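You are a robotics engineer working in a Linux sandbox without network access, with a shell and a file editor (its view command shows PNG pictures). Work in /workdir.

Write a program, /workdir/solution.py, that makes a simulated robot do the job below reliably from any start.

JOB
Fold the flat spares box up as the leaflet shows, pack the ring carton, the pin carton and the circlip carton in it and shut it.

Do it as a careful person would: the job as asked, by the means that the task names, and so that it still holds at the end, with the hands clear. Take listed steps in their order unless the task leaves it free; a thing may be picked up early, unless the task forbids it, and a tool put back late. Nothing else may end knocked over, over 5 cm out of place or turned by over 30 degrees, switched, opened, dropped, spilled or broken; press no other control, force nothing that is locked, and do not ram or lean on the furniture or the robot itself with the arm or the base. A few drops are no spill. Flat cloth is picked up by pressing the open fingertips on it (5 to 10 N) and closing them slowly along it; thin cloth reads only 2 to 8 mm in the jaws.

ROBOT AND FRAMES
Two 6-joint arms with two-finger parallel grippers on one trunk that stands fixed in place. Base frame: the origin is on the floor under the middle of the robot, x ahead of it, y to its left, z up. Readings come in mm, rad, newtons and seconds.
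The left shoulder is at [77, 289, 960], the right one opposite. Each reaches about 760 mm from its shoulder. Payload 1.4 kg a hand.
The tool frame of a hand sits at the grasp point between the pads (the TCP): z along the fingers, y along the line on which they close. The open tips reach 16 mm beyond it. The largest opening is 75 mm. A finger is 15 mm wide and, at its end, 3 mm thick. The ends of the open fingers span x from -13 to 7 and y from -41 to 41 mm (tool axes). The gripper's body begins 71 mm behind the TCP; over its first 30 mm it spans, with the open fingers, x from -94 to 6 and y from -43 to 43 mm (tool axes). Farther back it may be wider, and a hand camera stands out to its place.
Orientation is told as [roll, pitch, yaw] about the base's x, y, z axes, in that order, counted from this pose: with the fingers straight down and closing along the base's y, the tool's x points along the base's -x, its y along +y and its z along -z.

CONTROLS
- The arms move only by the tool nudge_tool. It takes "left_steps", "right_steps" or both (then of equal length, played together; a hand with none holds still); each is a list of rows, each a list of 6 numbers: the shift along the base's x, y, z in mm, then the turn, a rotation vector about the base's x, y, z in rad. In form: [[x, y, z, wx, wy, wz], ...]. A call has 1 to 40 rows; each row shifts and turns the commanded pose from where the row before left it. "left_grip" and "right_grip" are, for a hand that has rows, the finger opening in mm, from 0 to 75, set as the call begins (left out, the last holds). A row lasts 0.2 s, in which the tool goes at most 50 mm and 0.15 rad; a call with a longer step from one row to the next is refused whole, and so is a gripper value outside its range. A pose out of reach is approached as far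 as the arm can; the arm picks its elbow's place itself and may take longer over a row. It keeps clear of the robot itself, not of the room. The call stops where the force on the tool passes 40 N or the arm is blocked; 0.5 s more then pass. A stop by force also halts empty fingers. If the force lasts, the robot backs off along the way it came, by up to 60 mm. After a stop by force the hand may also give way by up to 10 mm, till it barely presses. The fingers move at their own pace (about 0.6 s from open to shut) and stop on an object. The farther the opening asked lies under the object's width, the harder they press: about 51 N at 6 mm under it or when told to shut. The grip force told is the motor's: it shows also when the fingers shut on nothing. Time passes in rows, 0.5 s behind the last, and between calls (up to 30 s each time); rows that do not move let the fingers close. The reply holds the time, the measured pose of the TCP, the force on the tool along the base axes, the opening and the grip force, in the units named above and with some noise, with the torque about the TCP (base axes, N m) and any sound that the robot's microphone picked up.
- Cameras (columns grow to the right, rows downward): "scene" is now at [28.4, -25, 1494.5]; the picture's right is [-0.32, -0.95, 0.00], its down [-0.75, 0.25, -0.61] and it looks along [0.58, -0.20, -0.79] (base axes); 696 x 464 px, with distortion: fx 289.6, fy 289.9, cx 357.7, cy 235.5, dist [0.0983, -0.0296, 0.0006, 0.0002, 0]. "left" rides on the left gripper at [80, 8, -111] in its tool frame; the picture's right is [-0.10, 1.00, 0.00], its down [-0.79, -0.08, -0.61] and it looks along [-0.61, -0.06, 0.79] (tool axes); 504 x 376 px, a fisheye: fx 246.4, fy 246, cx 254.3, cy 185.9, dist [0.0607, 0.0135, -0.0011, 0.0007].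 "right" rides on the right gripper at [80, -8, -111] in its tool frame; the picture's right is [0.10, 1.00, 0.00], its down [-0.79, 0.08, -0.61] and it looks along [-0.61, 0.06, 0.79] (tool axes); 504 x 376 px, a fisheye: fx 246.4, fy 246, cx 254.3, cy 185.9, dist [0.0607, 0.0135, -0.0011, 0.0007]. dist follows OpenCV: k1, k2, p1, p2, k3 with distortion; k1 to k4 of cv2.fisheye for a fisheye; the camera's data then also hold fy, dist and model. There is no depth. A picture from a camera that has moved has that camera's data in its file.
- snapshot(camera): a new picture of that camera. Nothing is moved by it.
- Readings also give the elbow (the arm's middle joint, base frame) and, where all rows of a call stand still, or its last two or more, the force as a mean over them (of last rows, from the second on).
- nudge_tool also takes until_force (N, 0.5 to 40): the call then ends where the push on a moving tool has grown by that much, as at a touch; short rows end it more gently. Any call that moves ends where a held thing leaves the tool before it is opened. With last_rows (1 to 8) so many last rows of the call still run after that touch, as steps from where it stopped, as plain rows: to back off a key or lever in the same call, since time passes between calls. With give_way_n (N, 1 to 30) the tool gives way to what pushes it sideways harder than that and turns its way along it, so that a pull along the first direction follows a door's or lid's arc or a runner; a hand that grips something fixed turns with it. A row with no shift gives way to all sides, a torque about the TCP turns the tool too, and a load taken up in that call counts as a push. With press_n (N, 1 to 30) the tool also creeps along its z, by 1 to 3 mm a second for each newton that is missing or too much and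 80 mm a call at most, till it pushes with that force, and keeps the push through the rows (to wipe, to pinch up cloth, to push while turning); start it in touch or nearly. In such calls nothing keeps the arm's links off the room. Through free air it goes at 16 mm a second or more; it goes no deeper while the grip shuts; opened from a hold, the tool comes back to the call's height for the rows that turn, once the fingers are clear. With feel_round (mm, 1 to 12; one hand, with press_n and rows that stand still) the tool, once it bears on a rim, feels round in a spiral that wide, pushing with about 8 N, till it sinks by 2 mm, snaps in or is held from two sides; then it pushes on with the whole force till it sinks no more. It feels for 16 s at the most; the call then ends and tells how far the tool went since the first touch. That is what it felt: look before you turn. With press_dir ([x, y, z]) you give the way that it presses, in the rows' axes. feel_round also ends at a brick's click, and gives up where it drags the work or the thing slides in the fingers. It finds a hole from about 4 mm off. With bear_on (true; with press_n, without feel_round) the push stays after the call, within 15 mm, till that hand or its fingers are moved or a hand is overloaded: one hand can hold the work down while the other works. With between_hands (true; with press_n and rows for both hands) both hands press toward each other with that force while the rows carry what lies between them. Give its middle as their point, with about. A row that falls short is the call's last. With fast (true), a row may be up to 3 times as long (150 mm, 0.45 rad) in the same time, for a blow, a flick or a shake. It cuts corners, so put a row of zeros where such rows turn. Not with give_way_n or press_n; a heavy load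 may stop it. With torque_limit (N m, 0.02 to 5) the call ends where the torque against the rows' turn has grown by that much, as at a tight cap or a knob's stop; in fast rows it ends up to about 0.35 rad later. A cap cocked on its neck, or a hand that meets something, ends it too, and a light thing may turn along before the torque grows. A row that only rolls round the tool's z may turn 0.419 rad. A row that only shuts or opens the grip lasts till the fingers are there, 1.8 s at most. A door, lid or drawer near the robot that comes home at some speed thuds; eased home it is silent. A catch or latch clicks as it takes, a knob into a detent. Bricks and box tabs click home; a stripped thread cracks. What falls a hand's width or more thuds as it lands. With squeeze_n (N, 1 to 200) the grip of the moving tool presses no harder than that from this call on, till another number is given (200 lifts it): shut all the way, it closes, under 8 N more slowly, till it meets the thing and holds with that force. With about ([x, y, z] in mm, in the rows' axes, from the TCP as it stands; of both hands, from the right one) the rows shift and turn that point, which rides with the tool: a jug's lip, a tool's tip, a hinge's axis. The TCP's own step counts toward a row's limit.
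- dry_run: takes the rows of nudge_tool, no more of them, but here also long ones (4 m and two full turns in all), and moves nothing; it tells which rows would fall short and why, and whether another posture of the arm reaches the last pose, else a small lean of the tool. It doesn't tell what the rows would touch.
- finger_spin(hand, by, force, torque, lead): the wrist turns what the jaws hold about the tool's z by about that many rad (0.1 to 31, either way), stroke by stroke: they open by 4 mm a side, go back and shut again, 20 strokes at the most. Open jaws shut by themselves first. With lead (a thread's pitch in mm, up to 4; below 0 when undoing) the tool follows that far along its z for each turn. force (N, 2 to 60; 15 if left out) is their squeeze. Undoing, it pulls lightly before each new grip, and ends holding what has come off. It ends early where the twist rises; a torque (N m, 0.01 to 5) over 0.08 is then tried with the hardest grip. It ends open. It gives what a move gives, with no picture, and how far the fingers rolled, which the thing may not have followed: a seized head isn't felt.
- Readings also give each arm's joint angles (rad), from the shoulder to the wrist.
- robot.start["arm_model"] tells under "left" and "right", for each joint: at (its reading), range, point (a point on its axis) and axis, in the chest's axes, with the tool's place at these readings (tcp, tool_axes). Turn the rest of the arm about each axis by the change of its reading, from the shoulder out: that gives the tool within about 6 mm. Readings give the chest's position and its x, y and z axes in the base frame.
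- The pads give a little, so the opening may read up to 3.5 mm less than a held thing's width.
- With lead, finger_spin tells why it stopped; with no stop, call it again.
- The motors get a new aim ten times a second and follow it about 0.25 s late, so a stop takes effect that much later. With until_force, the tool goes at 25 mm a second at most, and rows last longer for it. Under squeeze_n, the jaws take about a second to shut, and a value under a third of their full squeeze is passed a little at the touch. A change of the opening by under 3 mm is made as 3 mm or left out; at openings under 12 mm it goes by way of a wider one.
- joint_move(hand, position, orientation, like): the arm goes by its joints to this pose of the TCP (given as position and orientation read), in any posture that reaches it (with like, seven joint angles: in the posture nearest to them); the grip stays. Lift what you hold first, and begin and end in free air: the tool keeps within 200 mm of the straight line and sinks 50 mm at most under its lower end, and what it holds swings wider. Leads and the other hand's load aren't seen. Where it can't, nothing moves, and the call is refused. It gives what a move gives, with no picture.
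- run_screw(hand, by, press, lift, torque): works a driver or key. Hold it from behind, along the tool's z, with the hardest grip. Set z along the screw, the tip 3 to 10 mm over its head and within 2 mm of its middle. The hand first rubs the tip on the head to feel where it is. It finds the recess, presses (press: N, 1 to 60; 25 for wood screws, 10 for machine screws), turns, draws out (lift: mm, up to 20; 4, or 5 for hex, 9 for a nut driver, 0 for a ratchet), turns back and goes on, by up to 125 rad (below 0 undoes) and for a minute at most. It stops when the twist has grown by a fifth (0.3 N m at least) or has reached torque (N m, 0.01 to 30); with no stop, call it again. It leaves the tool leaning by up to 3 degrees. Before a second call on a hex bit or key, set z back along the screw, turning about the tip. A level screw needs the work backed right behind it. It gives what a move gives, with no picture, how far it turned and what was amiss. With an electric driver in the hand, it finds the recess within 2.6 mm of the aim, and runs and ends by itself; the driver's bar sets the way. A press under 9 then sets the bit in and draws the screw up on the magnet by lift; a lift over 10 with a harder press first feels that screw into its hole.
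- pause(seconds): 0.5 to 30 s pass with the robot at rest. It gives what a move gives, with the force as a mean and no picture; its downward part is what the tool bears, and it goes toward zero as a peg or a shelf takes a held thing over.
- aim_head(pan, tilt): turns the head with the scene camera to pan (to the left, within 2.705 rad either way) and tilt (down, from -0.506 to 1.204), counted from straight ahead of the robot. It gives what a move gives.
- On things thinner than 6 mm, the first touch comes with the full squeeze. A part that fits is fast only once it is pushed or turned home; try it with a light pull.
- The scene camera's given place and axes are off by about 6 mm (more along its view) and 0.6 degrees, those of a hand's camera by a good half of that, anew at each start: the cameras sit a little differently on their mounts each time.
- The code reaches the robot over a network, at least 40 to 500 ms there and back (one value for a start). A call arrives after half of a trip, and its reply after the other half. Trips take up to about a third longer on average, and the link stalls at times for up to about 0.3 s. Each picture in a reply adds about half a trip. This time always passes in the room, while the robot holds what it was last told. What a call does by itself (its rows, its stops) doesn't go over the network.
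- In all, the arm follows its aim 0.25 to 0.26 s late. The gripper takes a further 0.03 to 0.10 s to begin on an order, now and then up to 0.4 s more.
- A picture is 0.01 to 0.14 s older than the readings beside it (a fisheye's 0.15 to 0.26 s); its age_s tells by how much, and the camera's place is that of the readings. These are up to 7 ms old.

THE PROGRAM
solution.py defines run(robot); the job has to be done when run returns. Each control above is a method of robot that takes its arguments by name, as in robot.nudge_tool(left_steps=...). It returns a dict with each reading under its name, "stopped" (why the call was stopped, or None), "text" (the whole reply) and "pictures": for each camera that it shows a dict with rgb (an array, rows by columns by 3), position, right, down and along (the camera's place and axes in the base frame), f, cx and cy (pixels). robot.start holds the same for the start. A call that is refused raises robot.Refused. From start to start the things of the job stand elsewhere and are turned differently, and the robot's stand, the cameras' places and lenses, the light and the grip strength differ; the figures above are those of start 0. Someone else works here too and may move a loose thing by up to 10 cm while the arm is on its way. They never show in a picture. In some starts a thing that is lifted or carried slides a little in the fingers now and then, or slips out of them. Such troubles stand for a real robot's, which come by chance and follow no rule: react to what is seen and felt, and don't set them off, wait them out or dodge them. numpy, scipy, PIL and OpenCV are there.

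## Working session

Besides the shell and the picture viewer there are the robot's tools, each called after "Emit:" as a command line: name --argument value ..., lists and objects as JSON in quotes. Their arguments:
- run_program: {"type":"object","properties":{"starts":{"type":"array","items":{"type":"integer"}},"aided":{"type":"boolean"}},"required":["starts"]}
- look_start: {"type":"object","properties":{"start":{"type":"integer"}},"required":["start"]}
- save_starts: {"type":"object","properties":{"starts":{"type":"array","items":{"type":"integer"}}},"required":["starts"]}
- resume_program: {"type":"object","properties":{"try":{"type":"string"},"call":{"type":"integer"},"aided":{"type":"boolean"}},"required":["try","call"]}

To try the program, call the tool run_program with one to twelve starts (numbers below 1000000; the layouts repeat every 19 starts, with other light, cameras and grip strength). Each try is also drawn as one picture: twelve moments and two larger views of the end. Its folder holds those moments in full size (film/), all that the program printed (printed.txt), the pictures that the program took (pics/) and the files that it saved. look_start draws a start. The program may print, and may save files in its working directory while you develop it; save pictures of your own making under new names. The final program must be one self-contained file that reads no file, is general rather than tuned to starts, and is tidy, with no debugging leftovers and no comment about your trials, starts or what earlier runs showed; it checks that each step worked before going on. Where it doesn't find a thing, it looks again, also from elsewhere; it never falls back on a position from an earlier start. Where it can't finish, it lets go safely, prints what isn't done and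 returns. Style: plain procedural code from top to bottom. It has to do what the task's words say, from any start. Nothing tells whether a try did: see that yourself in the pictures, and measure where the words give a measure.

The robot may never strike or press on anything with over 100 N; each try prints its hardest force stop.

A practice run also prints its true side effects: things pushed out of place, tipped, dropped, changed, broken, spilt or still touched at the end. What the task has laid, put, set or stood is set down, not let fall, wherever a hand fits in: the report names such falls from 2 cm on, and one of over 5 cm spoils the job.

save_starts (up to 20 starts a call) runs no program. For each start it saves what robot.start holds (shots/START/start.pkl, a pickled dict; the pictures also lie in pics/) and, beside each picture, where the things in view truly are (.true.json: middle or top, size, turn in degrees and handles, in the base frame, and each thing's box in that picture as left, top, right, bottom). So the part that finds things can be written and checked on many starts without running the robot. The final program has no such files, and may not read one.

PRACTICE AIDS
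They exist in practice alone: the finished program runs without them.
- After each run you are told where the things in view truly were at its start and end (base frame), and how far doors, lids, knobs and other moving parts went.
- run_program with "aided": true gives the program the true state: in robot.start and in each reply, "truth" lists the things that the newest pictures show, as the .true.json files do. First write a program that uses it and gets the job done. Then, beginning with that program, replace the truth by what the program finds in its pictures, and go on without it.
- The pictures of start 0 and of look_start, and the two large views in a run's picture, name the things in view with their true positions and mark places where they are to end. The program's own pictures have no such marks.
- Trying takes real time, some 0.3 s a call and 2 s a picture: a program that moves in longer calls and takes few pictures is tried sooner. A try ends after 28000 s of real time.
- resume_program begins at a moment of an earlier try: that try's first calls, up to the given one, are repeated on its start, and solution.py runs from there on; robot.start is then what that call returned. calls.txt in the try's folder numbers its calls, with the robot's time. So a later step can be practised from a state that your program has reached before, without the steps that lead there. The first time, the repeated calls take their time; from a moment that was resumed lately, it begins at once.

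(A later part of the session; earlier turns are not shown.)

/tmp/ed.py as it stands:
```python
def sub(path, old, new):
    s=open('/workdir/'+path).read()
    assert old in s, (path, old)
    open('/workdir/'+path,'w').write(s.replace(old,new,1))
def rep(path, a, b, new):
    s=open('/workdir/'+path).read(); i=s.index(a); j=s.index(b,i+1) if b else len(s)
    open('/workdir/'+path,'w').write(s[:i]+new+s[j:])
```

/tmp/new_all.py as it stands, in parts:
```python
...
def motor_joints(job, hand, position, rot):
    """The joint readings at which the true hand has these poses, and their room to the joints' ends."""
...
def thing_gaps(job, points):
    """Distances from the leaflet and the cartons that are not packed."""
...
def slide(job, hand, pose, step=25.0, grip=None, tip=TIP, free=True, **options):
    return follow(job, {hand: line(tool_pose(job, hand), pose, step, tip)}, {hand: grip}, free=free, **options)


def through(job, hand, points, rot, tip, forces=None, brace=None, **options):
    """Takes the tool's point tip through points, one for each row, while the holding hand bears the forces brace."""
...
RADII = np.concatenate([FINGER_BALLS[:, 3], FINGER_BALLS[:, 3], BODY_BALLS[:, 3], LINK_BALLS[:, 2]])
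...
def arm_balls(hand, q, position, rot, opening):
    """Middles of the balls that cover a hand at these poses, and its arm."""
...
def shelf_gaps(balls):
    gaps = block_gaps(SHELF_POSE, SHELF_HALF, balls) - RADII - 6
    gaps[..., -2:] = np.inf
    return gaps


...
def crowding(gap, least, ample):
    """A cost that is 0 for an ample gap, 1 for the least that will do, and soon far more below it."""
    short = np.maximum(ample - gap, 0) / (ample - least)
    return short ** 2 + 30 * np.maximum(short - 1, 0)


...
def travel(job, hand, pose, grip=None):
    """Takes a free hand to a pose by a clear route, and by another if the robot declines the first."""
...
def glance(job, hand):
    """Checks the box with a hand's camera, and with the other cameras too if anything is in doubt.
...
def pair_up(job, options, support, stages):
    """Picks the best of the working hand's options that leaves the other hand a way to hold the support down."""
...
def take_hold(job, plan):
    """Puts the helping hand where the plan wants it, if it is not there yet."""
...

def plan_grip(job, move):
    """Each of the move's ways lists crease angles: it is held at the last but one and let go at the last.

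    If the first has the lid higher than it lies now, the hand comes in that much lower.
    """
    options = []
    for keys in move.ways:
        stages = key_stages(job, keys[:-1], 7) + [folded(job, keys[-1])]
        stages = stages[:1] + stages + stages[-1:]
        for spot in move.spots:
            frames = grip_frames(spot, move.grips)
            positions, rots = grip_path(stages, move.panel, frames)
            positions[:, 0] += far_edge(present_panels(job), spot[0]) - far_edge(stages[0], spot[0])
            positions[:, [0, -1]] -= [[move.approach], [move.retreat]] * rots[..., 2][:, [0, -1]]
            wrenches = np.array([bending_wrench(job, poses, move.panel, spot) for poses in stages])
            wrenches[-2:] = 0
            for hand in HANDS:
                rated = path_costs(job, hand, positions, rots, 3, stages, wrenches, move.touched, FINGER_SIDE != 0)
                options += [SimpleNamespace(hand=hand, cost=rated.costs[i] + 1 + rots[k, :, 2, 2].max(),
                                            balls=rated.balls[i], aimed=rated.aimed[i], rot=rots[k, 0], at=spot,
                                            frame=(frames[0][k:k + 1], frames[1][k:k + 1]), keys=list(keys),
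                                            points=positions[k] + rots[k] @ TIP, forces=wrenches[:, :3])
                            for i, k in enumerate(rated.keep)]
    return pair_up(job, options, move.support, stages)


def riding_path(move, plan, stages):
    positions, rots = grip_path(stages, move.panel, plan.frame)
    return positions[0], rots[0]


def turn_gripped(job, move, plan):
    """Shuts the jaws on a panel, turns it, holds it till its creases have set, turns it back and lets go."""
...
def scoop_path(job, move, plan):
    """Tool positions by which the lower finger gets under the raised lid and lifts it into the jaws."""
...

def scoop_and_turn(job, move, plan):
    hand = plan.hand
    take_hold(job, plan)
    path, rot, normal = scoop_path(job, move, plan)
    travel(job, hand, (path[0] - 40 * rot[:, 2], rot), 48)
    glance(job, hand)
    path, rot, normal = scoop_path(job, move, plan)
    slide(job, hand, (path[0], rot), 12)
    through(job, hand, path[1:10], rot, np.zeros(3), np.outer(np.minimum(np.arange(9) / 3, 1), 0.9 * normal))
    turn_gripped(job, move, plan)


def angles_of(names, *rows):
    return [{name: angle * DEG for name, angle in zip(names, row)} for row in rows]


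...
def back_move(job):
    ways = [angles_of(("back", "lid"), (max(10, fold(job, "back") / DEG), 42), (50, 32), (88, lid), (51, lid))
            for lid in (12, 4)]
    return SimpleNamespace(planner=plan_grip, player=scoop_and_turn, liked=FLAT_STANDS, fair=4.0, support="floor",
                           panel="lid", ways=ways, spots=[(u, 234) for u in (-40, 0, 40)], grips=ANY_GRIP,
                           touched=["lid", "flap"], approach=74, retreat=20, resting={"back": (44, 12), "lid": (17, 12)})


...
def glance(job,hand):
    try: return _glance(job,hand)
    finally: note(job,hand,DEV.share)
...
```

```bash
cd /workdir && cp /tmp/src_before_scoop/l_lid.py src/l_lid.py && python3 - <<'EOF'
exec(open('/workdir/dev/ed.py').read())
sub('src/l_lid.py','''def plan_grip(job, move):
    """Each of the move's ways lists crease angles: it is held at the last but one and let go at the last."""
''','''def grip_options(job, move):
    """Each of the move's ways lists crease angles: it is held at the last but one and let go at the last."""
''')
sub('src/l_lid.py','''                            for i, k in enumerate(rated.keep)]
    return pair_up(job, options, move.support, stages)
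''','''                            for i, k in enumerate(rated.keep)]
    return options, stages


def plan_grip(job, move):
    options, stages = grip_options(job, move)
    return pair_up(job, options, move.support, stages)
''')
sub('src/l_lid.py','''def scoop_and_turn(job, move, plan):
    hand = plan.hand
    take_hold(job, plan)
    path, rot, normal = scoop_path(job, move, plan)
    travel(job, hand, (path[0] - 40 * rot[:, 2], rot), 48)
''','''def scoop_entry(job, move, plan):
    path, rot, _ = scoop_path(job, move, plan)
    return path[0] - 40 * rot[:, 2], rot


def plan_scoop(job, move):
    """Like plan_grip, with room for the arm where the hand comes in, low down and far out."""
    options, stages = grip_options(job, move)
    for option in options:
        entry = scoop_entry(job, move, option)
        balls = arm_balls(option.hand, motor_joints(job, option.hand, *entry)[0], *entry, 48)
        option.cost += crowding((thing_gaps(job, balls) - RADII).min(), 5, 20)
    return pair_up(job, options, move.support, stages)


def scoop_and_turn(job, move, plan):
    hand = plan.hand
    take_hold(job, plan)
    travel(job, hand, scoop_entry(job, move, plan), 48)
''')
sub('src/l_lid.py','planner=plan_grip, player=scoop_and_turn','planner=plan_scoop, player=scoop_and_turn')
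EOF
./build.py all; cp solution.py /tmp/new_all.py; python3 /tmp/scoop_test.py /tmp/new_all.py > /tmp/sn.txt 2>&1; paste -d'\n' /tmp/so.txt /tmp/sn.txt | awk '$2==5||$2==18||$2==14||$2==0'; cut -c1-110 /tmp/sn.txt | awk '$2!=5&&$2!=18&&$2!=14&&$2!=0'
```

```text
126_start166 14 3s [348  42  15] l 0.7/2.4 at (-40, 234) leaflet 213 room -38 jr 0.54
126_start166 14 1s [348  42  15] l 0.7/2.4 at (-40, 234) leaflet 213 room -38 jr 0.54
126_start170 18 4s [393  60   8] l 0.3/2.3 at (-40, 234) leaflet -1 room -5 jr 0.67
126_start170 18 1s [393  60   8] l 0.6/2.7 at (0, 234) leaflet 22 room -0 jr 0.78
126_start171 0 5s [442  45  -8] l 0.7/2.6 at (-40, 234) leaflet 252 room 34 jr 0.69
126_start171 0 1s [442  45  -8] l 0.7/2.6 at (-40, 234) leaflet 252 room 34 jr 0.69
126_start176 5 3s [394  -4  15] l 0.7/2.3 at (-40, 234) leaflet 10 room -27 jr 0.62
126_start176 5 1s [394  -4  15] l 1.1/2.7 at (0, 234) leaflet 41 room -25 jr 0.45
127_start185 14 4s [345  62  15] l 0.8/2.6 at (-40, 234) leaflet 217 room -38 jr 0.56
127_start185 14 1s [345  62  15] l 0.8/2.6 at (-40, 234) leaflet 217 room -38 jr 0.56
127_start189 18 2s [408  59  15] l 0.6/2.8 at (-40, 234) leaflet 27 room -12 jr 0.77
127_start189 18 1s [408  59  15] l 0.6/2.8 at (-40, 234) leaflet 27 room -12 jr 0.77
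127_start190 0 3s [441  58   0] l 0.4/2.5 at (-40, 234) leaflet 254 room 32 jr 0.44
127_start190 0 1s [441  58   0] l 0.4/2.5 at (-40, 234) leaflet 254 room 32 jr 0.44
127_start195 5 2s [394 -17  16] l 0.7/2.1 at (-40, 234) leaflet 24 room -29 jr 0.55
127_start195 5 1s [394 -17  16] l 0.7/2.1 at (-40, 234) leaflet 24 room -29 jr 0.55
127_start208 18 2s [397  59   8] l 0.3/2.4 at (-40, 234) leaflet 5 room 1 jr 0.67
127_start208 18 1s [397  59   8] l 0.9/2.9 at (-40, 234) leaflet 55 room -30 jr 0.61
127_start214 5 5s [393   1  15] l 0.8/2.4 at (-40, 234) leaflet 8 room -26 jr 0.62
127_start214 5 1s [393   1  15] l 1.2/2.8 at (0, 234) leaflet 40 room -25 jr 0.44
127_start233 5 2s [392 -16  16] l 0.7/2.3 at (-40, 234) leaflet 24 room -30 jr 0.54
127_start233 5 1s [392 -16  16] l 0.7/2.3 at (-40, 234) leaflet 24 room -30 jr 0.54
126_start167 15 1s [354  87  14] l 0.6/2.3 at (-40, 234) leaflet 214 room -38 jr 0.64
126_start168 16 1s [371 152  -7] l 0.4/3.1 at (-40, 234) leaflet 181 room 41 jr 0.42
126_start169 17 1s [409 100  -1] l 0.6/2.5 at (-40, 234) leaflet 214 room 36 jr 0.68
126_start172 1 1s [440  61   0] l 0.4/2.9 at (-40, 234) leaflet 236 room 37 jr 0.40
126_start173 2 1s [410  83  15] l 0.4/2.5 at (-40, 234) leaflet 284 room -8 jr 0.60
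126_start174 3 1s [425 106   1] l 0.7/2.7 at (-40, 234) leaflet 264 room 34 jr 0.72
126_start175 4 5s [398 172 -17] [l [425  45   0]] l 0.4/2.2 at (-40, 234) leaflet 214 room 41 jr 0.80
126_start177 6 1s [424  36  -1] l 0.4/2.5 at (-40, 234) leaflet 248 room 25 jr 0.83
127_start191 1 1s [435  61   1] l 0.4/2.7 at (-40, 234) leaflet 234 room 34 jr 0.42
127_start193 3 1s [398 133   0] l 0.6/3.1 at (-40, 234) leaflet 291 room 25 jr 0.63
127_start194 4 1s [407  85  -8] l 0.4/2.7 at (-40, 234) leaflet 198 room 34 jr 0.51
127_start197 7 1s [438  61   1] l 0.4/2.4 at (-40, 234) leaflet 291 room 39 jr 0.76
127_start198 8 1s [409  44   8] l 0.4/2.3 at (-40, 234) leaflet 141 room 31 jr 0.69
```

```bash
cd /workdir && python3 - <<'EOF'
exec(open('/workdir/dev/ed.py').read())
rep('src/l_lid.py','def scoop_entry(job, move, plan):','def angles_of(names','''def scoop_entry(job, move, plan):
    """The tool's positions before the lid's edge and round it, and its rotation."""
    path, rot, _ = scoop_path(job, move, plan)
    return path[0] - np.outer([40, 0], rot[:, 2]), rot


def plan_scoop(job, move):
    """Like plan_grip, with room for the arm where the hand comes in, low down and far out."""
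    options, stages = grip_options(job, move)
    for option in options:
        positions, rot = scoop_entry(job, move, option)
        rots = np.array([rot, rot])
        balls = arm_balls(option.hand, motor_joints(job, option.hand, positions, rots)[0], positions, rots, 48)
        option.cost += crowding((thing_gaps(job, balls) - RADII).min(), 5, 20) + crowding(shelf_gaps(balls).min(), -32, -5)
    return pair_up(job, options, move.support, stages)


def scoop_and_turn(job, move, plan):
    hand = plan.hand
    take_hold(job, plan)
    positions, rot = scoop_entry(job, move, plan)
    travel(job, hand, (positions[0], rot), 48)
    glance(job, hand)
    path, rot, normal = scoop_path(job, move, plan)
    slide(job, hand, (path[0], rot), 12)
    through(job, hand, path[1:10], rot, np.zeros(3), np.outer(np.minimum(np.arange(9) / 3, 1), 0.9 * normal))
    turn_gripped(job, move, plan)


''')
EOF
sed -n 108,160p src/l_lid.py; ./build.py all; cp solution.py /tmp/new_all.py; python3 /tmp/scoop_test.py /tmp/new_all.py > /tmp/sn.txt 2>&1; cut -c1-130 /tmp/sn.txt
```

```text
def scoop_path(job, move, plan):
    """Tool positions by which the lower finger gets under the raised lid and lifts it into the jaws."""
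    stages = key_stages(job, [{name: fold(job, name) for name in plan.keys[0]}, plan.keys[0]], 12)
    edge = np.array([place(poses[INDEX["flap"]], [plan.at[0], 292, 0]) for poses in stages])
    end, rot = (a[0] for a in riding_path(move, plan, stages[-1:]))
    normal, steps = stages[-1][INDEX["lid"]][1][:, 2], np.arange(12)
    return (end + edge - edge[-1] + np.outer(np.interp(steps, [0, 2, 8, 11], [8, 22, 22, 0]), normal)
            - np.outer(np.interp(steps, [0, 3, 9], [34, 34, 0]), rot[:, 2])), rot, normal


def scoop_entry(job, move, plan):
    """The tool's positions before the lid's edge and round it, and its rotation."""
    path, rot, _ = scoop_path(job, move, plan)
    return path[0] - np.outer([40, 0], rot[:, 2]), rot


def plan_scoop(job, move):
    """Like plan_grip, with room for the arm where the hand comes in, low down and far out."""
    options, stages = grip_options(job, move)
    for option in options:
        positions, rot = scoop_entry(job, move, option)
        rots = np.array([rot, rot])
        balls = arm_balls(option.hand, motor_joints(job, option.hand, positions, rots)[0], positions, rots, 48)
        option.cost += crowding((thing_gaps(job, balls) - RADII).min(), 5, 20) + crowding(shelf_gaps(balls).min(), -32, -5)
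    return pair_up(job, options, move.support, stages)


def scoop_and_turn(job, move, plan):
    hand = plan.hand
    take_hold(job, plan)
    positions, rot = scoop_entry(job, move, plan)
    travel(job, hand, (positions[0], rot), 48)
    glance(job, hand)
    path, rot, normal = scoop_path(job, move, plan)
    slide(job, hand, (path[0], rot), 12)
    through(job, hand, path[1:10], rot, np.zeros(3), np.outer(np.minimum(np.arange(9) / 3, 1), 0.9 * normal))
    turn_gripped(job, move, plan)


def angles_of(names, *rows):
    return [{name: angle * DEG for name, angle in zip(names, row)} for row in rows]


def lid_edge_move():
    return lift_move("lid", "flap", [(u, 292) for u in (0, -40, 40)], 40, {"back": 7 * DEG, "flap": 4 * DEG}, 45)


def back_move(job):
    ways = [angles_of(("back", "lid"), (max(10, fold(job, "back") / DEG), 42), (50, 32), (88, lid), (51, lid))
            for lid in (12, 4)]
    return SimpleNamespace(planner=plan_scoop, player=scoop_and_turn, liked=FLAT_STANDS, fair=4.0, support="floor",
                           panel="lid", ways=ways, spots=[(u, 234) for u in (-40, 0, 40)], grips=ANY_GRIP,
                           touched=["lid", "flap"], approach=20, resting={"back": (44, 12), "lid": (17, 12)})
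126_start166 14 1s [348  42  15] l 0.5/2.5 at (40, 234) leaflet 148 room 6 jr 0.77
126_start167 15 1s [354  87  14] l 0.5/2.3 at (40, 234) leaflet 143 room 15 jr 0.66
126_start168 16 1s [371 152  -7] l 0.4/3.1 at (-40, 234) leaflet 181 room 41 jr 0.42
126_start169 17 1s [409 100  -1] l 0.6/2.5 at (-40, 234) leaflet 214 room 36 jr 0.68
126_start170 18 1s [393  60   8] l 0.6/2.7 at (0, 234) leaflet 22 room -0 jr 0.78
126_start171 0 1s [442  45  -8] l 0.7/2.6 at (-40, 234) leaflet 252 room 34 jr 0.69
126_start172 1 1s [440  61   0] l 0.4/2.9 at (-40, 234) leaflet 236 room 37 jr 0.40
126_start173 2 1s [410  83  15] l 0.4/2.5 at (-40, 234) leaflet 284 room -8 jr 0.60
126_start174 3 1s [425 106   1] l 0.7/2.7 at (-40, 234) leaflet 264 room 34 jr 0.72
126_start175 4 5s [398 172 -17] [l [425  45   0]] l 0.4/2.2 at (-40, 234) leaflet 214 room 41 jr 0.80
126_start176 5 1s [394  -4  15] l 1.4/3.2 at (40, 234) leaflet 15 room -1 jr 0.62
126_start177 6 1s [424  36  -1] l 0.4/2.5 at (-40, 234) leaflet 248 room 25 jr 0.83
127_start185 14 1s [345  62  15] l 0.6/2.6 at (40, 234) leaflet 154 room 4 jr 0.72
127_start189 18 1s [408  59  15] l 0.6/2.8 at (-40, 234) leaflet 27 room -12 jr 0.77
127_start190 0 1s [441  58   0] l 0.4/2.5 at (-40, 234) leaflet 254 room 32 jr 0.44
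127_start191 1 1s [435  61   1] l 0.4/2.7 at (-40, 234) leaflet 234 room 34 jr 0.42
127_start193 3 1s [398 133   0] l 0.6/3.1 at (-40, 234) leaflet 291 room 25 jr 0.63
127_start194 4 1s [407  85  -8] l 0.4/2.7 at (-40, 234) leaflet 198 room 34 jr 0.51
127_start195 5 1s [394 -17  16] l 1.0/2.8 at (40, 234) leaflet 23 room -3 jr 0.55
127_start197 7 1s [438  61   1] l 0.4/2.4 at (-40, 234) leaflet 291 room 39 jr 0.76
127_start198 8 1s [409  44   8] l 0.4/2.3 at (-40, 234) leaflet 141 room 31 jr 0.69
127_start208 18 1s [397  59   8] l 0.7/2.9 at (0, 234) leaflet 28 room 2 jr 0.78
127_start214 5 1s [393   1  15] l 1.7/3.4 at (0, 234) leaflet 40 room -25 jr 0.44
127_start233 5 1s [392 -16  16] l 1.1/2.8 at (40, 234) leaflet 23 room -5 jr 0.54
```

Emit:
run_program --starts '[242,243,246,252,261,265,271,290]' --aided true

```text
start 242: the program ran to its end; ended at 1625 s after 668 calls; force stops 1, the hardest at 40 N; side effects: none; picture: runs/128_start242/film.png
truly, at the start (base frame, mm): flat spares box middle [301.0, 43.0, 741.0], turned 7.0 degrees; ring carton middle [238.0, -277.0, 749.0], turned -94.0 degrees; flat spares box inside top [301.0, 45.0, 743.0], turned 7.0 degrees; pin carton middle [200.0, -173.0, 750.0], turned 138.0 degrees; circlip carton middle [333.0, -280.0, 749.0], turned -172.0 degrees; flat spares box front wall middle [312.0, -52.0, 741.0], turned to -0.0 degrees (shut 90.0, open 0.0); flat spares box left side middle [181.0, 29.0, 741.0], turned to 0.0 degrees (shut 90.0, open 0.0); flat spares box wall top middle [315.0, -79.0, 741.0], turned to -0.0 degrees (shut 90.0, open 0.0); flat spares box back wall middle [290.0, 138.0, 741.0], turned to -0.0 degrees (shut 90.0, open 0.0); flat spares box left front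 ear middle [192.0, -68.0, 741.0], turned to -0.0 degrees (shut 90.0, open 0.0); flat spares box inner wall middle [318.0, -106.0, 741.0], turned to -0.0 degrees (shut 90.0, open 0.0); flat spares box left back ear middle [170.0, 124.0, 741.0], turned to 0.0 degrees (shut 90.0, open 0.0); flat spares box right side middle [421.0, 57.0, 741.0], turned to 0.0 degrees (shut 90.0, open 0.0); flat spares box right front ear middle [432.0, -40.0, 741.0], turned to -0.0 degrees (shut 90.0, open 0.0); flat spares box right back ear middle [410.0, 151.0, 741.0], turned to 0.0 degrees (shut 90.0, open 0.0); flat spares box lid middle [280.0, 228.0, 741.0], turned to -0.0 degrees (shut 90.0, open 0.0)
truly, at the end (base frame, mm): flat spares box middle [394.0, 44.0, 741.0], turned -1.0 degrees; flat spares box inside top [394.0, 45.0, 743.0], turned -1.0 degrees; flat spares box left back ear middle [325.0, 113.0, 766.0], turned to 89.4 degrees (shut 90.0, open 0.0); flat spares box back wall middle [394.0, 116.0, 766.0], turned to 87.5 degrees (shut 90.0, open 0.0); flat spares box lid middle [394.0, 51.0, 787.0], turned to 94.8 degrees (shut 90.0, open 0.0); flat spares box left lid wing middle [301.0, 50.0, 769.0], turned to 89.4 degrees (shut 90.0, open 0.0); flat spares box left side middle [297.0, 45.0, 766.0], turned to 89.7 degrees (shut 90.0, open 0.0); leaflet middle [611.0, 130.0, 873.0], turned -87.0 degrees; flat spares box wall top middle [393.0, -25.0, 790.0], turned to 80.4 degrees (shut 90.0, open 0.0)
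truly, parts that move: flat spares box front wall turns from 90 (shut) to 0 (open) degrees: -0 at the start, -0 to 99.4 on the way, 89.5 at the end; flat spares box left side turns from 90 (shut) to 0 (open) degrees: 0 at the start, 0 to 134.8 on the way, 89.7 at the end; flat spares box wall top turns from 90 (shut) to 0 (open) degrees: -0 at the start, -0 to 98.8 on the way, 80.4 at the end; flat spares box back wall turns from 90 (shut) to 0 (open) degrees: -0 at the start, -0.4 to 90.6 on the way, 87.5 at the end; flat spares box left front ear turns from 90 (shut) to 0 (open) degrees: -0 at the start, -1.1 to 132.9 on the way, 89.6 at the end; flat spares box inner wall turns from 90 (shut) to 0 (open) degrees: -0 at the start, -1.2 to 106.8 on the way, 98.6 at the end; flat spares box left back ear turns from 90 (shut) to 0 (open) degrees: 0 at the start, -1.1 to 134.6 on the way, 89.4 at the end; flat spares box right side turns from 90 (shut) to 0 (open) degrees: 0 at the start, 0 to 133.9 on the way, 88.8 at the end

start 243: the program ran to its end; ended at 195 s after 93 calls; force stops 0; side effects: kit box left side is still touched; picture: runs/128_start243/film.png
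truly, at the start (base frame, mm): flat spares box middle [355.0, 105.0, 741.0], turned 15.0 degrees; ring carton middle [355.0, -171.0, 749.0], turned -72.0 degrees; flat spares box inside top [355.0, 107.0, 743.0], turned 15.0 degrees; pin carton middle [435.0, -197.0, 750.0], turned 33.0 degrees; circlip carton middle [459.0, -111.0, 749.0], turned -172.0 degrees; flat spares box left side middle [239.0, 74.0, 741.0], turned to 0.0 degrees (shut 90.0, open 0.0); flat spares box left front ear middle [264.0, -20.0, 741.0], turned to -0.0 degrees (shut 90.0, open 0.0); flat spares box left back ear middle [214.0, 166.0, 741.0], turned to 0.0 degrees (shut 90.0, open 0.0); flat spares box front wall middle [380.0, 13.0, 741.0], turned to -0.0 degrees (shut 90.0, open 0.0); flat spares box back wall middle [331.0, 198.0, 741.0], turned to -0.0 degrees (shut 90.0, open 0.0); flat spares box wall top middle [387.0, -14.0, 741.0], turned to -0.0 degrees (shut 90.0, open 0.0); flat spares box inner wall middle [394.0, -40.0, 741.0], turned to -0.0 degrees (shut 90.0, open 0.0); flat spares box left lid wing middle [200.0, 260.0, 741.0], turned to 0.0 degrees (shut 90.0, open 0.0); flat spares box lid middle [307.0, 285.0, 741.0], turned to -0.0 degrees (shut 90.0, open 0.0); flat spares box right side middle [472.0, 136.0, 741.0], turned to 0.0 degrees (shut 90.0, open 0.0); flat spares box right front ear middle [497.0, 42.0, 741.0], turned to -0.0 degrees (shut 90.0, open 0.0)
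truly, at the end (base frame, mm): flat spares box middle [362.0, 154.0, 742.0], turned 9.0 degrees; ring carton middle [355.0, -171.0, 749.0], turned -72.0 degrees; flat spares box inside top [362.0, 156.0, 743.0], turned 9.0 degrees; pin carton middle [435.0, -197.0, 750.0], turned 33.0 degrees; circlip carton middle [459.0, -111.0, 749.0], turned -172.0 degrees; flat spares box left side middle [243.0, 135.0, 741.0], turned to -0.0 degrees (shut 90.0, open 0.0); flat spares box left front ear middle [259.0, 38.0, 742.0], turned to 0.5 degrees (shut 90.0, open 0.0); flat spares box left back ear middle [227.0, 229.0, 742.0], turned to 0.1 degrees (shut 90.0, open 0.0); flat spares box front wall middle [378.0, 60.0, 742.0], turned to 0.0 degrees (shut 90.0, open 0.0); flat spares box back wall middle [346.0, 249.0, 742.0], turned to 0.0 degrees (shut 90.0, open 0.0); flat spares box wall top middle [382.0, 33.0, 742.0], turned to -0.0 degrees (shut 90.0, open 0.0); flat spares box inner wall middle [386.0, 6.0, 742.0], turned to -0.0 degrees (shut 90.0, open 0.0); flat spares box right side middle [463.0, 171.0, 765.0], turned to 75.8 degrees (shut 90.0, open 0.0); flat spares box left lid wing middle [222.0, 323.0, 742.0], turned to 0.0 degrees (shut 90.0, open 0.0); flat spares box lid middle [331.0, 338.0, 742.0], turned to -0.0 degrees (shut 90.0, open 0.0); flat spares box right front ear middle [479.0, 75.0, 765.0], turned to -0.0 degrees (shut 90.0, open 0.0)
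truly, parts that move: flat spares box left side turns from 90 (shut) to 0 (open) degrees: 0 at the start, -0.1 to 0 on the way, -0 at the end; flat spares box left front ear turns from 90 (shut) to 0 (open) degrees: -0 at the start, -0 to 0.5 on the way, 0.5 at the end; flat spares box left back ear turns from 90 (shut) to 0 (open) degrees: 0 at the start, 0 to 0.1 on the way, 0.1 at the end; flat spares box front wall turns from 90 (shut) to 0 (open) degrees: -0 at the start, -0 to -0 on the way, 0 at the end; flat spares box back wall turns from 90 (shut) to 0 (open) degrees: -0 at the start, -0 to -0 on the way, 0 at the end; flat spares box wall top turns from 90 (shut) to 0 (open) degrees: -0 at the start, -0 to -0 on the way, -0 at the end; flat spares box inner wall turns from 90 (shut) to 0 (open) degrees: -0 at the start, -0 to -0 on the way, -0 at the end; flat spares box left lid wing turns from 90 (shut) to 0 (open) degrees: 0 at the start, 0 to 0 on the way, 0 at the end

start 246: the program ran to its end; ended at 1461 s after 720 calls; force stops 1, the hardest at 40 N; side effects: none; picture: runs/128_start246/film.png
truly, at the start (base frame, mm): flat spares box middle [338.0, 138.0, 741.0], turned 24.0 degrees; ring carton middle [473.0, -67.0, 749.0], turned -132.0 degrees; flat spares box inside top [338.0, 140.0, 743.0], turned 24.0 degrees; pin carton middle [530.0, -124.0, 750.0], turned 74.0 degrees; circlip carton middle [567.0, -29.0, 749.0], turned 55.0 degrees; flat spares box back wall middle [300.0, 226.0, 741.0], turned to -0.0 degrees (shut 90.0, open 0.0); flat spares box right side middle [449.0, 187.0, 741.0], turned to 0.0 degrees (shut 90.0, open 0.0); flat spares box right back ear middle [410.0, 274.0, 741.0],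 turned to 0.0 degrees (shut 90.0, open 0.0); flat spares box front wall middle [377.0, 51.0, 741.0], turned to -0.0 degrees (shut 90.0, open 0.0); flat spares box wall top middle [388.0, 26.0, 741.0], turned to -0.0 degrees (shut 90.0, open 0.0); flat spares box right front ear middle [488.0, 98.0, 741.0], turned to -0.0 degrees (shut 90.0, open 0.0); flat spares box left side middle [228.0, 90.0, 741.0], turned to 0.0 degrees (shut 90.0, open 0.0); flat spares box left front ear middle [267.0, 1.0, 741.0], turned to -0.0 degrees (shut 90.0, open 0.0); flat spares box lid middle [264.0, 309.0, 741.0], turned to -0.0 degrees (shut 90.0, open 0.0); flat spares box left back ear middle [190.0, 177.0, 741.0], turned to 0.0 degrees (shut 90.0, open 0.0); flat spares box inner wall middle [399.0, 1.0, 741.0], turned to -0.0 degrees (shut 90.0, open 0.0)
truly, at the end (base frame, mm): flat spares box inside top [433.0, 51.0, 743.0], turned 3.0 degrees; leaflet middle [539.0, 434.0, 873.0], turned -46.0 degrees; flat spares box left back ear middle [359.0, 114.0, 766.0], turned to 89.6 degrees (shut 90.0, open 0.0); flat spares box back wall middle [429.0, 122.0, 766.0], turned to 87.5 degrees (shut 90.0, open 0.0); flat spares box lid middle [432.0, 56.0, 787.0], turned to 94.6 degrees (shut 90.0, open 0.0); flat spares box left lid wing middle [340.0, 49.0, 769.0], turned to 87.8 degrees (shut 90.0, open 0.0); flat spares box left side middle [336.0, 44.0, 766.0], turned to 89.6 degrees (shut 90.0, open 0.0)
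truly, parts that move: flat spares box back wall turns from 90 (shut) to 0 (open) degrees: -0 at the start, -1.2 to 90.5 on the way, 87.5 at the end; flat spares box right side turns from 90 (shut) to 0 (open) degrees: 0 at the start, 0 to 134.7 on the way, 88.8 at the end; flat spares box right back ear turns from 90 (shut) to 0 (open) degrees: 0 at the start, -0.9 to 152.1 on the way, 90.1 at the end; flat spares box front wall turns from 90 (shut) to 0 (open) degrees: -0 at the start, -0.1 to 97.3 on the way, 89.5 at the end; flat spares box wall top turns from 90 (shut) to 0 (open) degrees: -0 at the start, -0 to 97.5 on the way, 80.4 at the end; flat spares box right front ear turns from 90 (shut) to 0 (open) degrees: -0 at the start, -0.9 to 127.5 on the way, 89.6 at the end; flat spares box left side turns from 90 (shut) to 0 (open) degrees: 0 at the start, 0 to 134.7 on the way, 89.6 at the end; flat spares box left front ear turns from 90 (shut) to 0 (open) degrees: -0 at the start, -1 to 126.6 on the way, 89.6 at the end

start 252: the program ran to its end; ended at 1518 s after 757 calls; force stops 0; side effects: none; picture: runs/128_start252/film.png
truly, at the start (base frame, mm): flat spares box middle [367.0, 73.0, 741.0], turned 40.0 degrees; ring carton middle [548.0, -103.0, 749.0], turned 148.0 degrees; flat spares box inside top [366.0, 74.0, 743.0], turned 40.0 degrees; pin carton middle [608.0, 44.0, 750.0], turned 177.0 degrees; circlip carton middle [419.0, -175.0, 749.0], turned 180.0 degrees; flat spares box left front ear middle [338.0, -79.0, 741.0], turned to -0.0 degrees (shut 90.0, open 0.0); flat spares box back wall middle [306.0, 146.0, 741.0], turned to -0.0 degrees (shut 90.0, open 0.0); flat spares box lid middle [247.0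, 215.0, 741.0], turned to 0.0 degrees (shut 90.0, open 0.0); flat spares box right back ear middle [398.0, 223.0, 741.0], turned to 0.0 degrees (shut 90.0, open 0.0); flat spares box left back ear middle [214.0, 68.0, 741.0], turned to 0.0 degrees (shut 90.0, open 0.0); flat spares box inner wall middle [464.0, -42.0, 741.0], turned to 0.0 degrees (shut 90.0, open 0.0); flat spares box right lid wing middle [330.0, 289.0, 741.0], turned to 0.0 degrees (shut 90.0, open 0.0); flat spares box left lid wing middle [161.0, 147.0, 741.0], turned to 0.0 degrees (shut 90.0, open 0.0); flat spares box wall top middle [447.0, -21.0, 741.0], turned to -0.0 degrees (shut 90.0, open 0.0); flat spares box left side middle [275.0, -5.0, 741.0], turned to 0.0 degrees (shut 90.0, open 0.0); flat spares box front wall middle [429.0, 0.0, 741.0], turned to -0.0 degrees (shut 90.0, open 0.0)
truly, at the end (base frame, mm): flat spares box middle [422.0, 40.0, 741.0], turned 30.0 degrees; flat spares box inside top [421.0, 41.0, 743.0], turned 30.0 degrees; leaflet middle [443.0, 395.0, 873.0], turned -34.0 degrees; flat spares box back wall middle [386.0, 103.0, 766.0], turned to 87.5 degrees (shut 90.0, open 0.0); flat spares box lid middle [418.0, 46.0, 787.0], turned to 95.0 degrees (shut 90.0, open 0.0); flat spares box right side middle [506.0, 87.0, 766.0], turned to 89.7 degrees (shut 90.0, open 0.0)
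truly, parts that move: flat spares box left front ear turns from 90 (shut) to 0 (open) degrees: -0 at the start, -2.4 to 127.6 on the way, 89.6 at the end; flat spares box back wall turns from 90 (shut) to 0 (open) degrees: -0 at the start, -0.8 to 90.5 on the way, 87.5 at the end; flat spares box lid turns from 90 (shut) to 0 (open) degrees: 0 at the start, -11.9 to 95 on the way, 95 at the end; flat spares box right back ear turns from 90 (shut) to 0 (open) degrees: 0 at the start, -1.4 to 155.9 on the way, 90 at the end; flat spares box left back ear turns from 90 (shut) to 0 (open) degrees: 0 at the start, -2.4 to 152.9 on the way, 89.4 at the end; flat spares box inner wall turns from 90 (shut) to 0 (open) degrees: 0 at the start, -1 to 109.6 on the way, 92.4 at the end; flat spares box right lid wing turns from 90 (shut) to 0 (open) degrees: 0 at the start, 0 to 155.7 on the way, 89.3 at the end; flat spares box left lid wing turns from 90 (shut) to 0 (open) degrees: 0 at the start, -0.4 to 156 on the way, 88.7 at the end

start 261: the program ran to its end; ended at 1620 s after 701 calls; force stops 1, the hardest at 40 N; side effects: none; picture: runs/128_start261/film.png
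truly, at the start (base frame, mm): flat spares box middle [301.0, 43.0, 741.0], turned 7.0 degrees; ring carton middle [238.0, -277.0, 749.0], turned -94.0 degrees; flat spares box inside top [301.0, 45.0, 743.0], turned 7.0 degrees; pin carton middle [200.0, -173.0, 750.0], turned 138.0 degrees; circlip carton middle [333.0, -280.0, 749.0], turned -172.0 degrees; flat spares box front wall middle [312.0, -52.0, 741.0], turned to -0.0 degrees (shut 90.0, open 0.0); flat spares box left side middle [181.0, 29.0, 741.0], turned to 0.0 degrees (shut 90.0, open 0.0); flat spares box wall top middle [315.0, -79.0, 741.0], turned to -0.0 degrees (shut 90.0, open 0.0); flat spares box back wall middle [290.0, 138.0, 741.0], turned to -0.0 degrees (shut 90.0, open 0.0); flat spares box inner wall middle [318.0, -106.0, 741.0], turned to -0.0 degrees (shut 90.0, open 0.0); flat spares box left front ear middle [192.0, -68.0, 741.0], turned to -0.0 degrees (shut 90.0, open 0.0); flat spares box left back ear middle [170.0, 124.0, 741.0], turned to 0.0 degrees (shut 90.0, open 0.0); flat spares box right side middle [421.0, 57.0, 741.0], turned to 0.0 degrees (shut 90.0, open 0.0); flat spares box right front ear middle [432.0, -40.0, 741.0], turned to -0.0 degrees (shut 90.0, open 0.0); flat spares box right back ear middle [410.0, 151.0, 741.0], turned to 0.0 degrees (shut 90.0, open 0.0); flat spares box lid middle [280.0, 228.0, 741.0], turned to -0.0 degrees (shut 90.0, open 0.0)
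truly, at the end (base frame, mm): flat spares box middle [380.0, 35.0, 741.0], turned 23.0 degrees; flat spares box inside top [379.0, 37.0, 743.0], turned 23.0 degrees; flat spares box back wall middle [352.0, 103.0, 766.0], turned to 87.5 degrees (shut 90.0, open 0.0); flat spares box lid middle [377.0, 42.0, 787.0], turned to 94.6 degrees (shut 90.0, open 0.0); flat spares box right side middle [469.0, 72.0, 766.0], turned to 89.6 degrees (shut 90.0, open 0.0); leaflet middle [611.0, 130.0, 873.0], turned -87.0 degrees
truly, parts that move: flat spares box front wall turns from 90 (shut) to 0 (open) degrees: -0 at the start, -0 to 102 on the way, 89.5 at the end; flat spares box left side turns from 90 (shut) to 0 (open) degrees: 0 at the start, 0 to 134.1 on the way, 89.6 at the end; flat spares box wall top turns from 90 (shut) to 0 (open) degrees: -0 at the start, -0.2 to 96.2 on the way, 79.7 at the end; flat spares box back wall turns from 90 (shut) to 0 (open) degrees: -0 at the start, -0.5 to 90.6 on the way, 87.5 at the end; flat spares box inner wall turns from 90 (shut) to 0 (open) degrees: -0 at the start, -0 to 107.5 on the way, 99.3 at the end; flat spares box left front ear turns from 90 (shut) to 0 (open) degrees: -0 at the start, -0 to 144.2 on the way, 89.9 at the end; flat spares box left back ear turns from 90 (shut) to 0 (open) degrees: 0 at the start, -0.8 to 137.5 on the way, 90 at the end; flat spares box right side turns from 90 (shut) to 0 (open) degrees: 0 at the start, 0 to 133.6 on the way, 89.6 at the end

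start 265: the program ran to its end; ended at 1710 s after 744 calls; force stops 1, the hardest at 40 N; side effects: none; picture: runs/128_start265/film.png
truly, at the start (base frame, mm): flat spares box middle [338.0, 138.0, 741.0], turned 24.0 degrees; ring carton middle [473.0, -67.0, 749.0], turned -132.0 degrees; flat spares box inside top [338.0, 140.0, 743.0], turned 24.0 degrees; pin carton middle [530.0, -124.0, 750.0], turned 74.0 degrees; circlip carton middle [567.0, -29.0, 749.0], turned 55.0 degrees; flat spares box back wall middle [300.0, 226.0, 741.0], turned to -0.0 degrees (shut 90.0, open 0.0); flat spares box right side middle [449.0, 187.0, 741.0], turned to 0.0 degrees (shut 90.0, open 0.0); flat spares box front wall middle [377.0, 51.0, 741.0], turned to -0.0 degrees (shut 90.0, open 0.0); flat spares box right back ear middle [410.0, 274.0, 741.0], turned to 0.0 degrees (shut 90.0, open 0.0); flat spares box left front ear middle [267.0, 1.0, 741.0], turned to -0.0 degrees (shut 90.0, open 0.0); flat spares box wall top middle [388.0, 26.0, 741.0], turned to -0.0 degrees (shut 90.0, open 0.0); flat spares box right front ear middle [488.0, 98.0, 741.0], turned to -0.0 degrees (shut 90.0, open 0.0); flat spares box left side middle [228.0, 90.0, 741.0], turned to 0.0 degrees (shut 90.0, open 0.0); flat spares box inner wall middle [399.0, 1.0, 741.0], turned to -0.0 degrees (shut 90.0, open 0.0); flat spares box left back ear middle [190.0, 177.0, 741.0], turned to 0.0 degrees (shut 90.0, open 0.0); flat spares box lid middle [264.0, 309.0, 741.0], turned to -0.0 degrees (shut 90.0, open 0.0)
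truly, at the end (base frame, mm): flat spares box inside top [444.0, 1.0, 743.0], turned 8.0 degrees; leaflet middle [532.0, 430.0, 873.0], turned -46.0 degrees; flat spares box wall top middle [454.0, -69.0, 790.0], turned to 83.6 degrees (shut 90.0, open 0.0); flat spares box left back ear middle [365.0, 57.0, 766.0], turned to 89.4 degrees (shut 90.0, open 0.0); flat spares box back wall middle [433.0, 71.0, 766.0], turned to 87.5 degrees (shut 90.0, open 0.0); flat spares box front wall middle [454.0, -72.0, 766.0], turned to 89.4 degrees (shut 90.0, open 0.0); flat spares box inner wall middle [453.0, -65.0, 767.0], turned to 95.5 degrees (shut 90.0, open 0.0); flat spares box lid flap middle [452.0, -60.0, 765.0], turned to 85.1 degrees (shut 90.0, open 0.0)
truly, parts that move: flat spares box back wall turns from 90 (shut) to 0 (open) degrees: -0 at the start, -0.8 to 90.6 on the way, 87.5 at the end; flat spares box right side turns from 90 (shut) to 0 (open) degrees: 0 at the start, 0 to 131.5 on the way, 88.9 at the end; flat spares box front wall turns from 90 (shut) to 0 (open) degrees: -0 at the start, -0.1 to 100.8 on the way, 89.4 at the end; flat spares box right back ear turns from 90 (shut) to 0 (open) degrees: 0 at the start, 0 to 155.8 on the way, 91.8 at the end; flat spares box left front ear turns from 90 (shut) to 0 (open) degrees: -0 at the start, -0 to 133.3 on the way, 89.6 at the end; flat spares box wall top turns from 90 (shut) to 0 (open) degrees: -0 at the start, -0 to 97.5 on the way, 83.6 at the end; flat spares box right front ear turns from 90 (shut) to 0 (open) degrees: -0 at the start, -0 to 133.2 on the way, 89.6 at the end; flat spares box left side turns from 90 (shut) to 0 (open) degrees: 0 at the start, 0 to 134.1 on the way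, 89.7 at the end

start 271: the program ran to its end; ended at 2040 s after 854 calls; force stops 1, the hardest at 40 N; side effects: none; picture: runs/128_start271/film.png
truly, at the start (base frame, mm): flat spares box middle [367.0, 73.0, 741.0], turned 40.0 degrees; ring carton middle [548.0, -103.0, 749.0], turned 148.0 degrees; flat spares box inside top [366.0, 74.0, 743.0], turned 40.0 degrees; pin carton middle [608.0, 44.0, 750.0], turned 177.0 degrees; circlip carton middle [419.0, -175.0, 749.0], turned 180.0 degrees; flat spares box back wall middle [306.0, 146.0, 741.0], turned to -0.0 degrees (shut 90.0, open 0.0); flat spares box lid middle [247.0, 215.0, 741.0], turned to 0.0 degrees (shut 90.0, open 0.0); flat spares box left back ear middle [214.0, 68.0, 741.0], turned to 0.0 degrees (shut 90.0, open 0.0); flat spares box right back ear middle [398.0, 223.0, 741.0], turned to 0.0 degrees (shut 90.0, open 0.0); flat spares box left side middle [275.0, -5.0, 741.0], turned to 0.0 degrees (shut 90.0, open 0.0); flat spares box left lid wing middle [161.0, 147.0, 741.0], turned to 0.0 degrees (shut 90.0, open 0.0); flat spares box right lid wing middle [330.0, 289.0, 741.0], turned to 0.0 degrees (shut 90.0, open 0.0); flat spares box right side middle [460.0, 151.0, 741.0], turned to 0.0 degrees (shut 90.0, open 0.0); flat spares box front wall middle [429.0, 0.0, 741.0], turned to -0.0 degrees (shut 90.0, open 0.0); flat spares box lid flap middle [192.0, 281.0, 741.0], turned to 0.0 degrees (shut 90.0, open 0.0); flat spares box wall top middle [447.0, -21.0, 741.0], turned to -0.0 degrees (shut 90.0, open 0.0)
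truly, at the end (base frame, mm): flat spares box inside top [429.0, 51.0, 743.0], turned 32.0 degrees; leaflet middle [451.0, 407.0, 873.0], turned -35.0 degrees; flat spares box back wall middle [392.0, 112.0, 766.0], turned to 87.5 degrees (shut 90.0, open 0.0); flat spares box lid middle [426.0, 56.0, 787.0], turned to 95.0 degrees (shut 90.0, open 0.0); flat spares box right side middle [512.0, 100.0, 766.0], turned to 89.7 degrees (shut 90.0, open 0.0)
truly, parts that move: flat spares box back wall turns from 90 (shut) to 0 (open) degrees: -0 at the start, -0.8 to 90.6 on the way, 87.5 at the end; flat spares box lid turns from 90 (shut) to 0 (open) degrees: 0 at the start, -0.7 to 95 on the way, 95 at the end; flat spares box left back ear turns from 90 (shut) to 0 (open) degrees: 0 at the start, -5.2 to 157.6 on the way, 89.5 at the end; flat spares box right back ear turns from 90 (shut) to 0 (open) degrees: 0 at the start, -0.7 to 151.1 on the way, 90 at the end; flat spares box left side turns from 90 (shut) to 0 (open) degrees: 0 at the start, 0 to 137.1 on the way, 89.7 at the end; flat spares box left lid wing turns from 90 (shut) to 0 (open) degrees: 0 at the start, -0.1 to 154.5 on the way, 88.1 at the end; flat spares box right lid wing turns from 90 (shut) to 0 (open) degrees: 0 at the start, -0.1 to 148.6 on the way, 87.2 at the end; flat spares box right side turns from 90 (shut) to 0 (open) degrees: 0 at the start, 0 to 134.5 on the way, 89.7 at the end

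start 290: the program ran to its end; ended at 1563 s after 717 calls; force stops 0; side effects: none; picture: runs/128_start290/film.png
truly, at the start (base frame, mm): flat spares box middle [367.0, 73.0, 741.0], turned 40.0 degrees; ring carton middle [548.0, -103.0, 749.0], turned 148.0 degrees; flat spares box inside top [366.0, 74.0, 743.0], turned 40.0 degrees; pin carton middle [608.0, 44.0, 750.0], turned 177.0 degrees; circlip carton middle [419.0, -175.0, 749.0], turned 180.0 degrees; flat spares box left front ear middle [338.0, -79.0, 741.0], turned to -0.0 degrees (shut 90.0, open 0.0); flat spares box left back ear middle [214.0, 68.0, 741.0], turned to 0.0 degrees (shut 90.0, open 0.0); flat spares box inner wall middle [464.0, -42.0, 741.0], turned to 0.0 degrees (shut 90.0, open 0.0); flat spares box wall top middle [447.0, -21.0, 741.0], turned to -0.0 degrees (shut 90.0, open 0.0); flat spares box back wall middle [306.0, 146.0, 741.0], turned to -0.0 degrees (shut 90.0, open 0.0); flat spares box left side middle [275.0, -5.0, 741.0], turned to 0.0 degrees (shut 90.0, open 0.0); flat spares box front wall middle [429.0, 0.0, 741.0], turned to -0.0 degrees (shut 90.0, open 0.0); flat spares box left lid wing middle [161.0, 147.0, 741.0], turned to 0.0 degrees (shut 90.0, open 0.0); flat spares box lid middle [247.0, 215.0, 741.0], turned to 0.0 degrees (shut 90.0, open 0.0); flat spares box right back ear middle [398.0, 223.0, 741.0], turned to 0.0 degrees (shut 90.0, open 0.0); flat spares box right side middle [460.0, 151.0, 741.0], turned to 0.0 degrees (shut 90.0, open 0.0)
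truly, at the end (base frame, mm): flat spares box inside top [452.0, 47.0, 743.0], turned 21.0 degrees; leaflet middle [454.0, 403.0, 873.0], turned -35.0 degrees; flat spares box back wall middle [426.0, 113.0, 766.0], turned to 87.5 degrees (shut 90.0, open 0.0); flat spares box lid middle [450.0, 52.0, 787.0], turned to 94.8 degrees (shut 90.0, open 0.0); flat spares box left front ear middle [415.0, -43.0, 766.0], turned to 89.6 degrees (shut 90.0, open 0.0)
truly, parts that move: flat spares box left front ear turns from 90 (shut) to 0 (open) degrees: -0 at the start, -1.4 to 127.4 on the way, 89.6 at the end; flat spares box left back ear turns from 90 (shut) to 0 (open) degrees: 0 at the start, -1.4 to 155.8 on the way, 89.4 at the end; flat spares box inner wall turns from 90 (shut) to 0 (open) degrees: 0 at the start, 0 to 110.1 on the way, 97.9 at the end; flat spares box wall top turns from 90 (shut) to 0 (open) degrees: -0 at the start, -0 to 97.7 on the way, 81.2 at the end; flat spares box back wall turns from 90 (shut) to 0 (open) degrees: -0 at the start, -1 to 90.6 on the way, 87.5 at the end; flat spares box left side turns from 90 (shut) to 0 (open) degrees: 0 at the start, 0 to 135 on the way, 89.7 at the end; flat spares box front wall turns from 90 (shut) to 0 (open) degrees: -0 at the start, -0 to 98.2 on the way, 89.5 at the end; flat spares box left lid wing turns from 90 (shut) to 0 (open) degrees: 0 at the start, -0.1 to 155.3 on the way, 88.7 at the end
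```

```bash
cd /workdir && cat runs/128_start243/out.txt; echo; ./p "" 150 '!!|--- (end|fail)|Error|thud|stopped in|leant|meet' | head -80
```

```text
--- survey at call 0, clock 0
--- raise_sides at call 29, clock 55
  29 >> pry side+: l 0.0/1.1 at [145.   0.] z [   0.   -0. -100.] hold [0, 0] [  0.  -0. 100.] var 0.0 0s
  31 l 84/84 box 355 105 y15 (-0 +2 -0)
  42 l 89/91 box 357 105 y15 (-1 +2 +0) s+ 5
  42 >> lift side+: l 0.3/1.0 at [145. -45.] z [ -7. -32. -95.] hold [-32. -40.] [ 45. -25. -86.] var 0.0 0s
  47 l 80/81 box 357 105 y15 (-1 +2 +0)
       pushed 99% 4.0 N  s+ 74
  60 l 65/86 box 357 105 y15 (-0 +2 +0) s+ 40
  60 >> stroke side+: l 0.1/0.3 at [145. -45.] z [  0. -24. -97.] hold [-32. -40.] [0. 0. 0.] var 0.0 1s
  62 l 31/32 box 357 105 y15 (+1 +2 +0)
       pushed 99% 2.9 N  s+ 132
  73 l 68/70 box 357 105 y15 (-0 +3 +0) s+ 76
  73 >> pry side-: r 0.0/2.8 at [-145.  -35.] z [   0.   -0. -100.] hold [0, 0] [ -0.  -0. 100.] var 0.0 0s
  77 r 84/85 box 357 105 y15 (+0 +3 +0)
   [78] right hand out of reach, approached as far as the arm can: row 8 (row 8: the arm would meet the robot's body; short by 11.0 mm and 0.017 rad)
  78 !! the right hand was stopped at the box 
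   [79] right hand out of reach, approached as far as the arm can: row 1 (row 1: the arm would meet the robot's body; short by 23.0 mm and 0.035 rad)
  84 A 209/213 box 360 100 y16 (-1 +3 +0)
  84 >> pry side-: r 0.0/3.0 at [-145.  -35.] z [   0.   -0. -100.] hold [0, 0] [ -0.  -0. 100.] var 0.5 0s
  88 r 60/69 box 354 108 y15 (-2 +4 +0)
  91 !! the right hand cannot reach where it is needed 
   [92] right hand out of reach, approached as far as the arm can: row 2 (row 2: the arm can't take that pose from this posture; short by 16.0 mm and 0.035 rad)
  93 !! the right hand cannot reach where it is needed 
Traceback (most recent call last):
  File "solution.py", line 2308, in try_move
  File "solution.py", line 2100, in pry_edge
  File "solution.py", line 1060, in follow
<run_path>.Failed: the right hand cannot reach where it is needed

During handling of the above exception, another exception occurred:

Traceback (most recent call last):
  File "solution.py", line 2310, in try_move
  File "solution.py", line 2292, in let_go
  File "solution.py", line 1392, in stand_off
  File "solution.py", line 1060, in follow
<run_path>.Failed: the right hand cannot reach where it is needed

--- fail at call 93, clock 195

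== 128_start242
   [349] stopped in row 2 (right hand): the force on the tool passed its limit at 40 N (the readings are from after the stop); the commanded pose is n
--- end at call 668, clock 1622
== 128_start243
   [78] right hand out of reach, approached as far as the arm can: row 8 (row 8: the arm would meet the robot's body; short by 11.0 mm and 0.017 rad)
  78 !! the right hand was stopped at the box 
   [79] right hand out of reach, approached as far as the arm can: row 1 (row 1: the arm would meet the robot's body; short by 23.0 mm and 0.035 rad)
  91 !! the right hand cannot reach where it is needed 
  93 !! the right hand cannot reach where it is needed 
--- fail at call 93, clock 195
== 128_start246
   [399] stopped in row 2 (right hand): the force on the tool passed its limit at 40 N (the readings are from after the stop); the commanded pose is n
   [463] left hand out of reach, approached as far as the arm can: row 4 (row 4: the arm would meet the robot's body; short by 4.0 mm and 0.0 rad)
   [464] left hand out of reach, approached as far as the arm can: row 1 (row 1: the arm would meet the robot's body; short by 23.0 mm and 0.017 rad)
   [465] left hand out of reach, approached as far as the arm can: row 1 (row 1: the arm would meet the robot's body; short by 24.0 mm and 0.017 rad)
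   [466] left hand out of reach, approached as far as the arm can: row 1 (row 1: the arm would meet the robot's body; short by 24.0 mm and 0.017 rad)
   [467] left hand out of reach, approached as far as the arm can: row 1 (row 1: the arm would meet the robot's body; short by 23.0 mm and 0.017 rad)
   [468] left hand out of reach, approached as far as the arm can: row 1 (row 1: the arm would meet the robot's body; short by 23.0 mm and 0.017 rad)
 468 !! the left hand missed the card 
--- end at call 720, clock 1461
== 128_start252
 225 !! the box did not follow the hand  s- 92 TILT 2
--- end at call 757, clock 1517
== 128_start261
   [385] stopped in row 2 (right hand): the force on the tool passed its limit at 40 N (the readings are from after the stop); the commanded pose is n
   [578] right hand out of reach, approached as far as the arm can: row 1 (row 1: the arm would meet the robot's body; short by 4.0 mm and 0.017 rad)
   [579] right hand out of reach, approached as far as the arm can: row 1 (row 1: the arm would meet the robot's body; short by 10.0 mm and 0.035 rad)
--- end at call 701, clock 1619
== 128_start265
   [90] stopped in row 9 (left hand): the force on the tool passed its limit at 40 N (the readings are from after the stop); the commanded pose is now
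 442 !! the left hand missed the card  lid 11
 668 !! the box does not look as it should  in 97
--- end at call 744, clock 1709
== 128_start271
 485 !! the inner wall does not go down  s- 79 fe- 74 s+ 79 fe+ 80 fr 35 rim 39 in 0
   [524] left hand out of reach, approached as far as the arm can: row 2 (row 2: the arm would meet the other arm; short by 4.0 mm and 0.017 rad)
   [525] left hand out of reach, approached as far as the arm can: row 1 (row 1: the arm would meet the other arm; short by 17.0 mm and 0.052 rad)
--- end at call 854, clock 2040
== 128_start290
--- end at call 717, clock 1562
```

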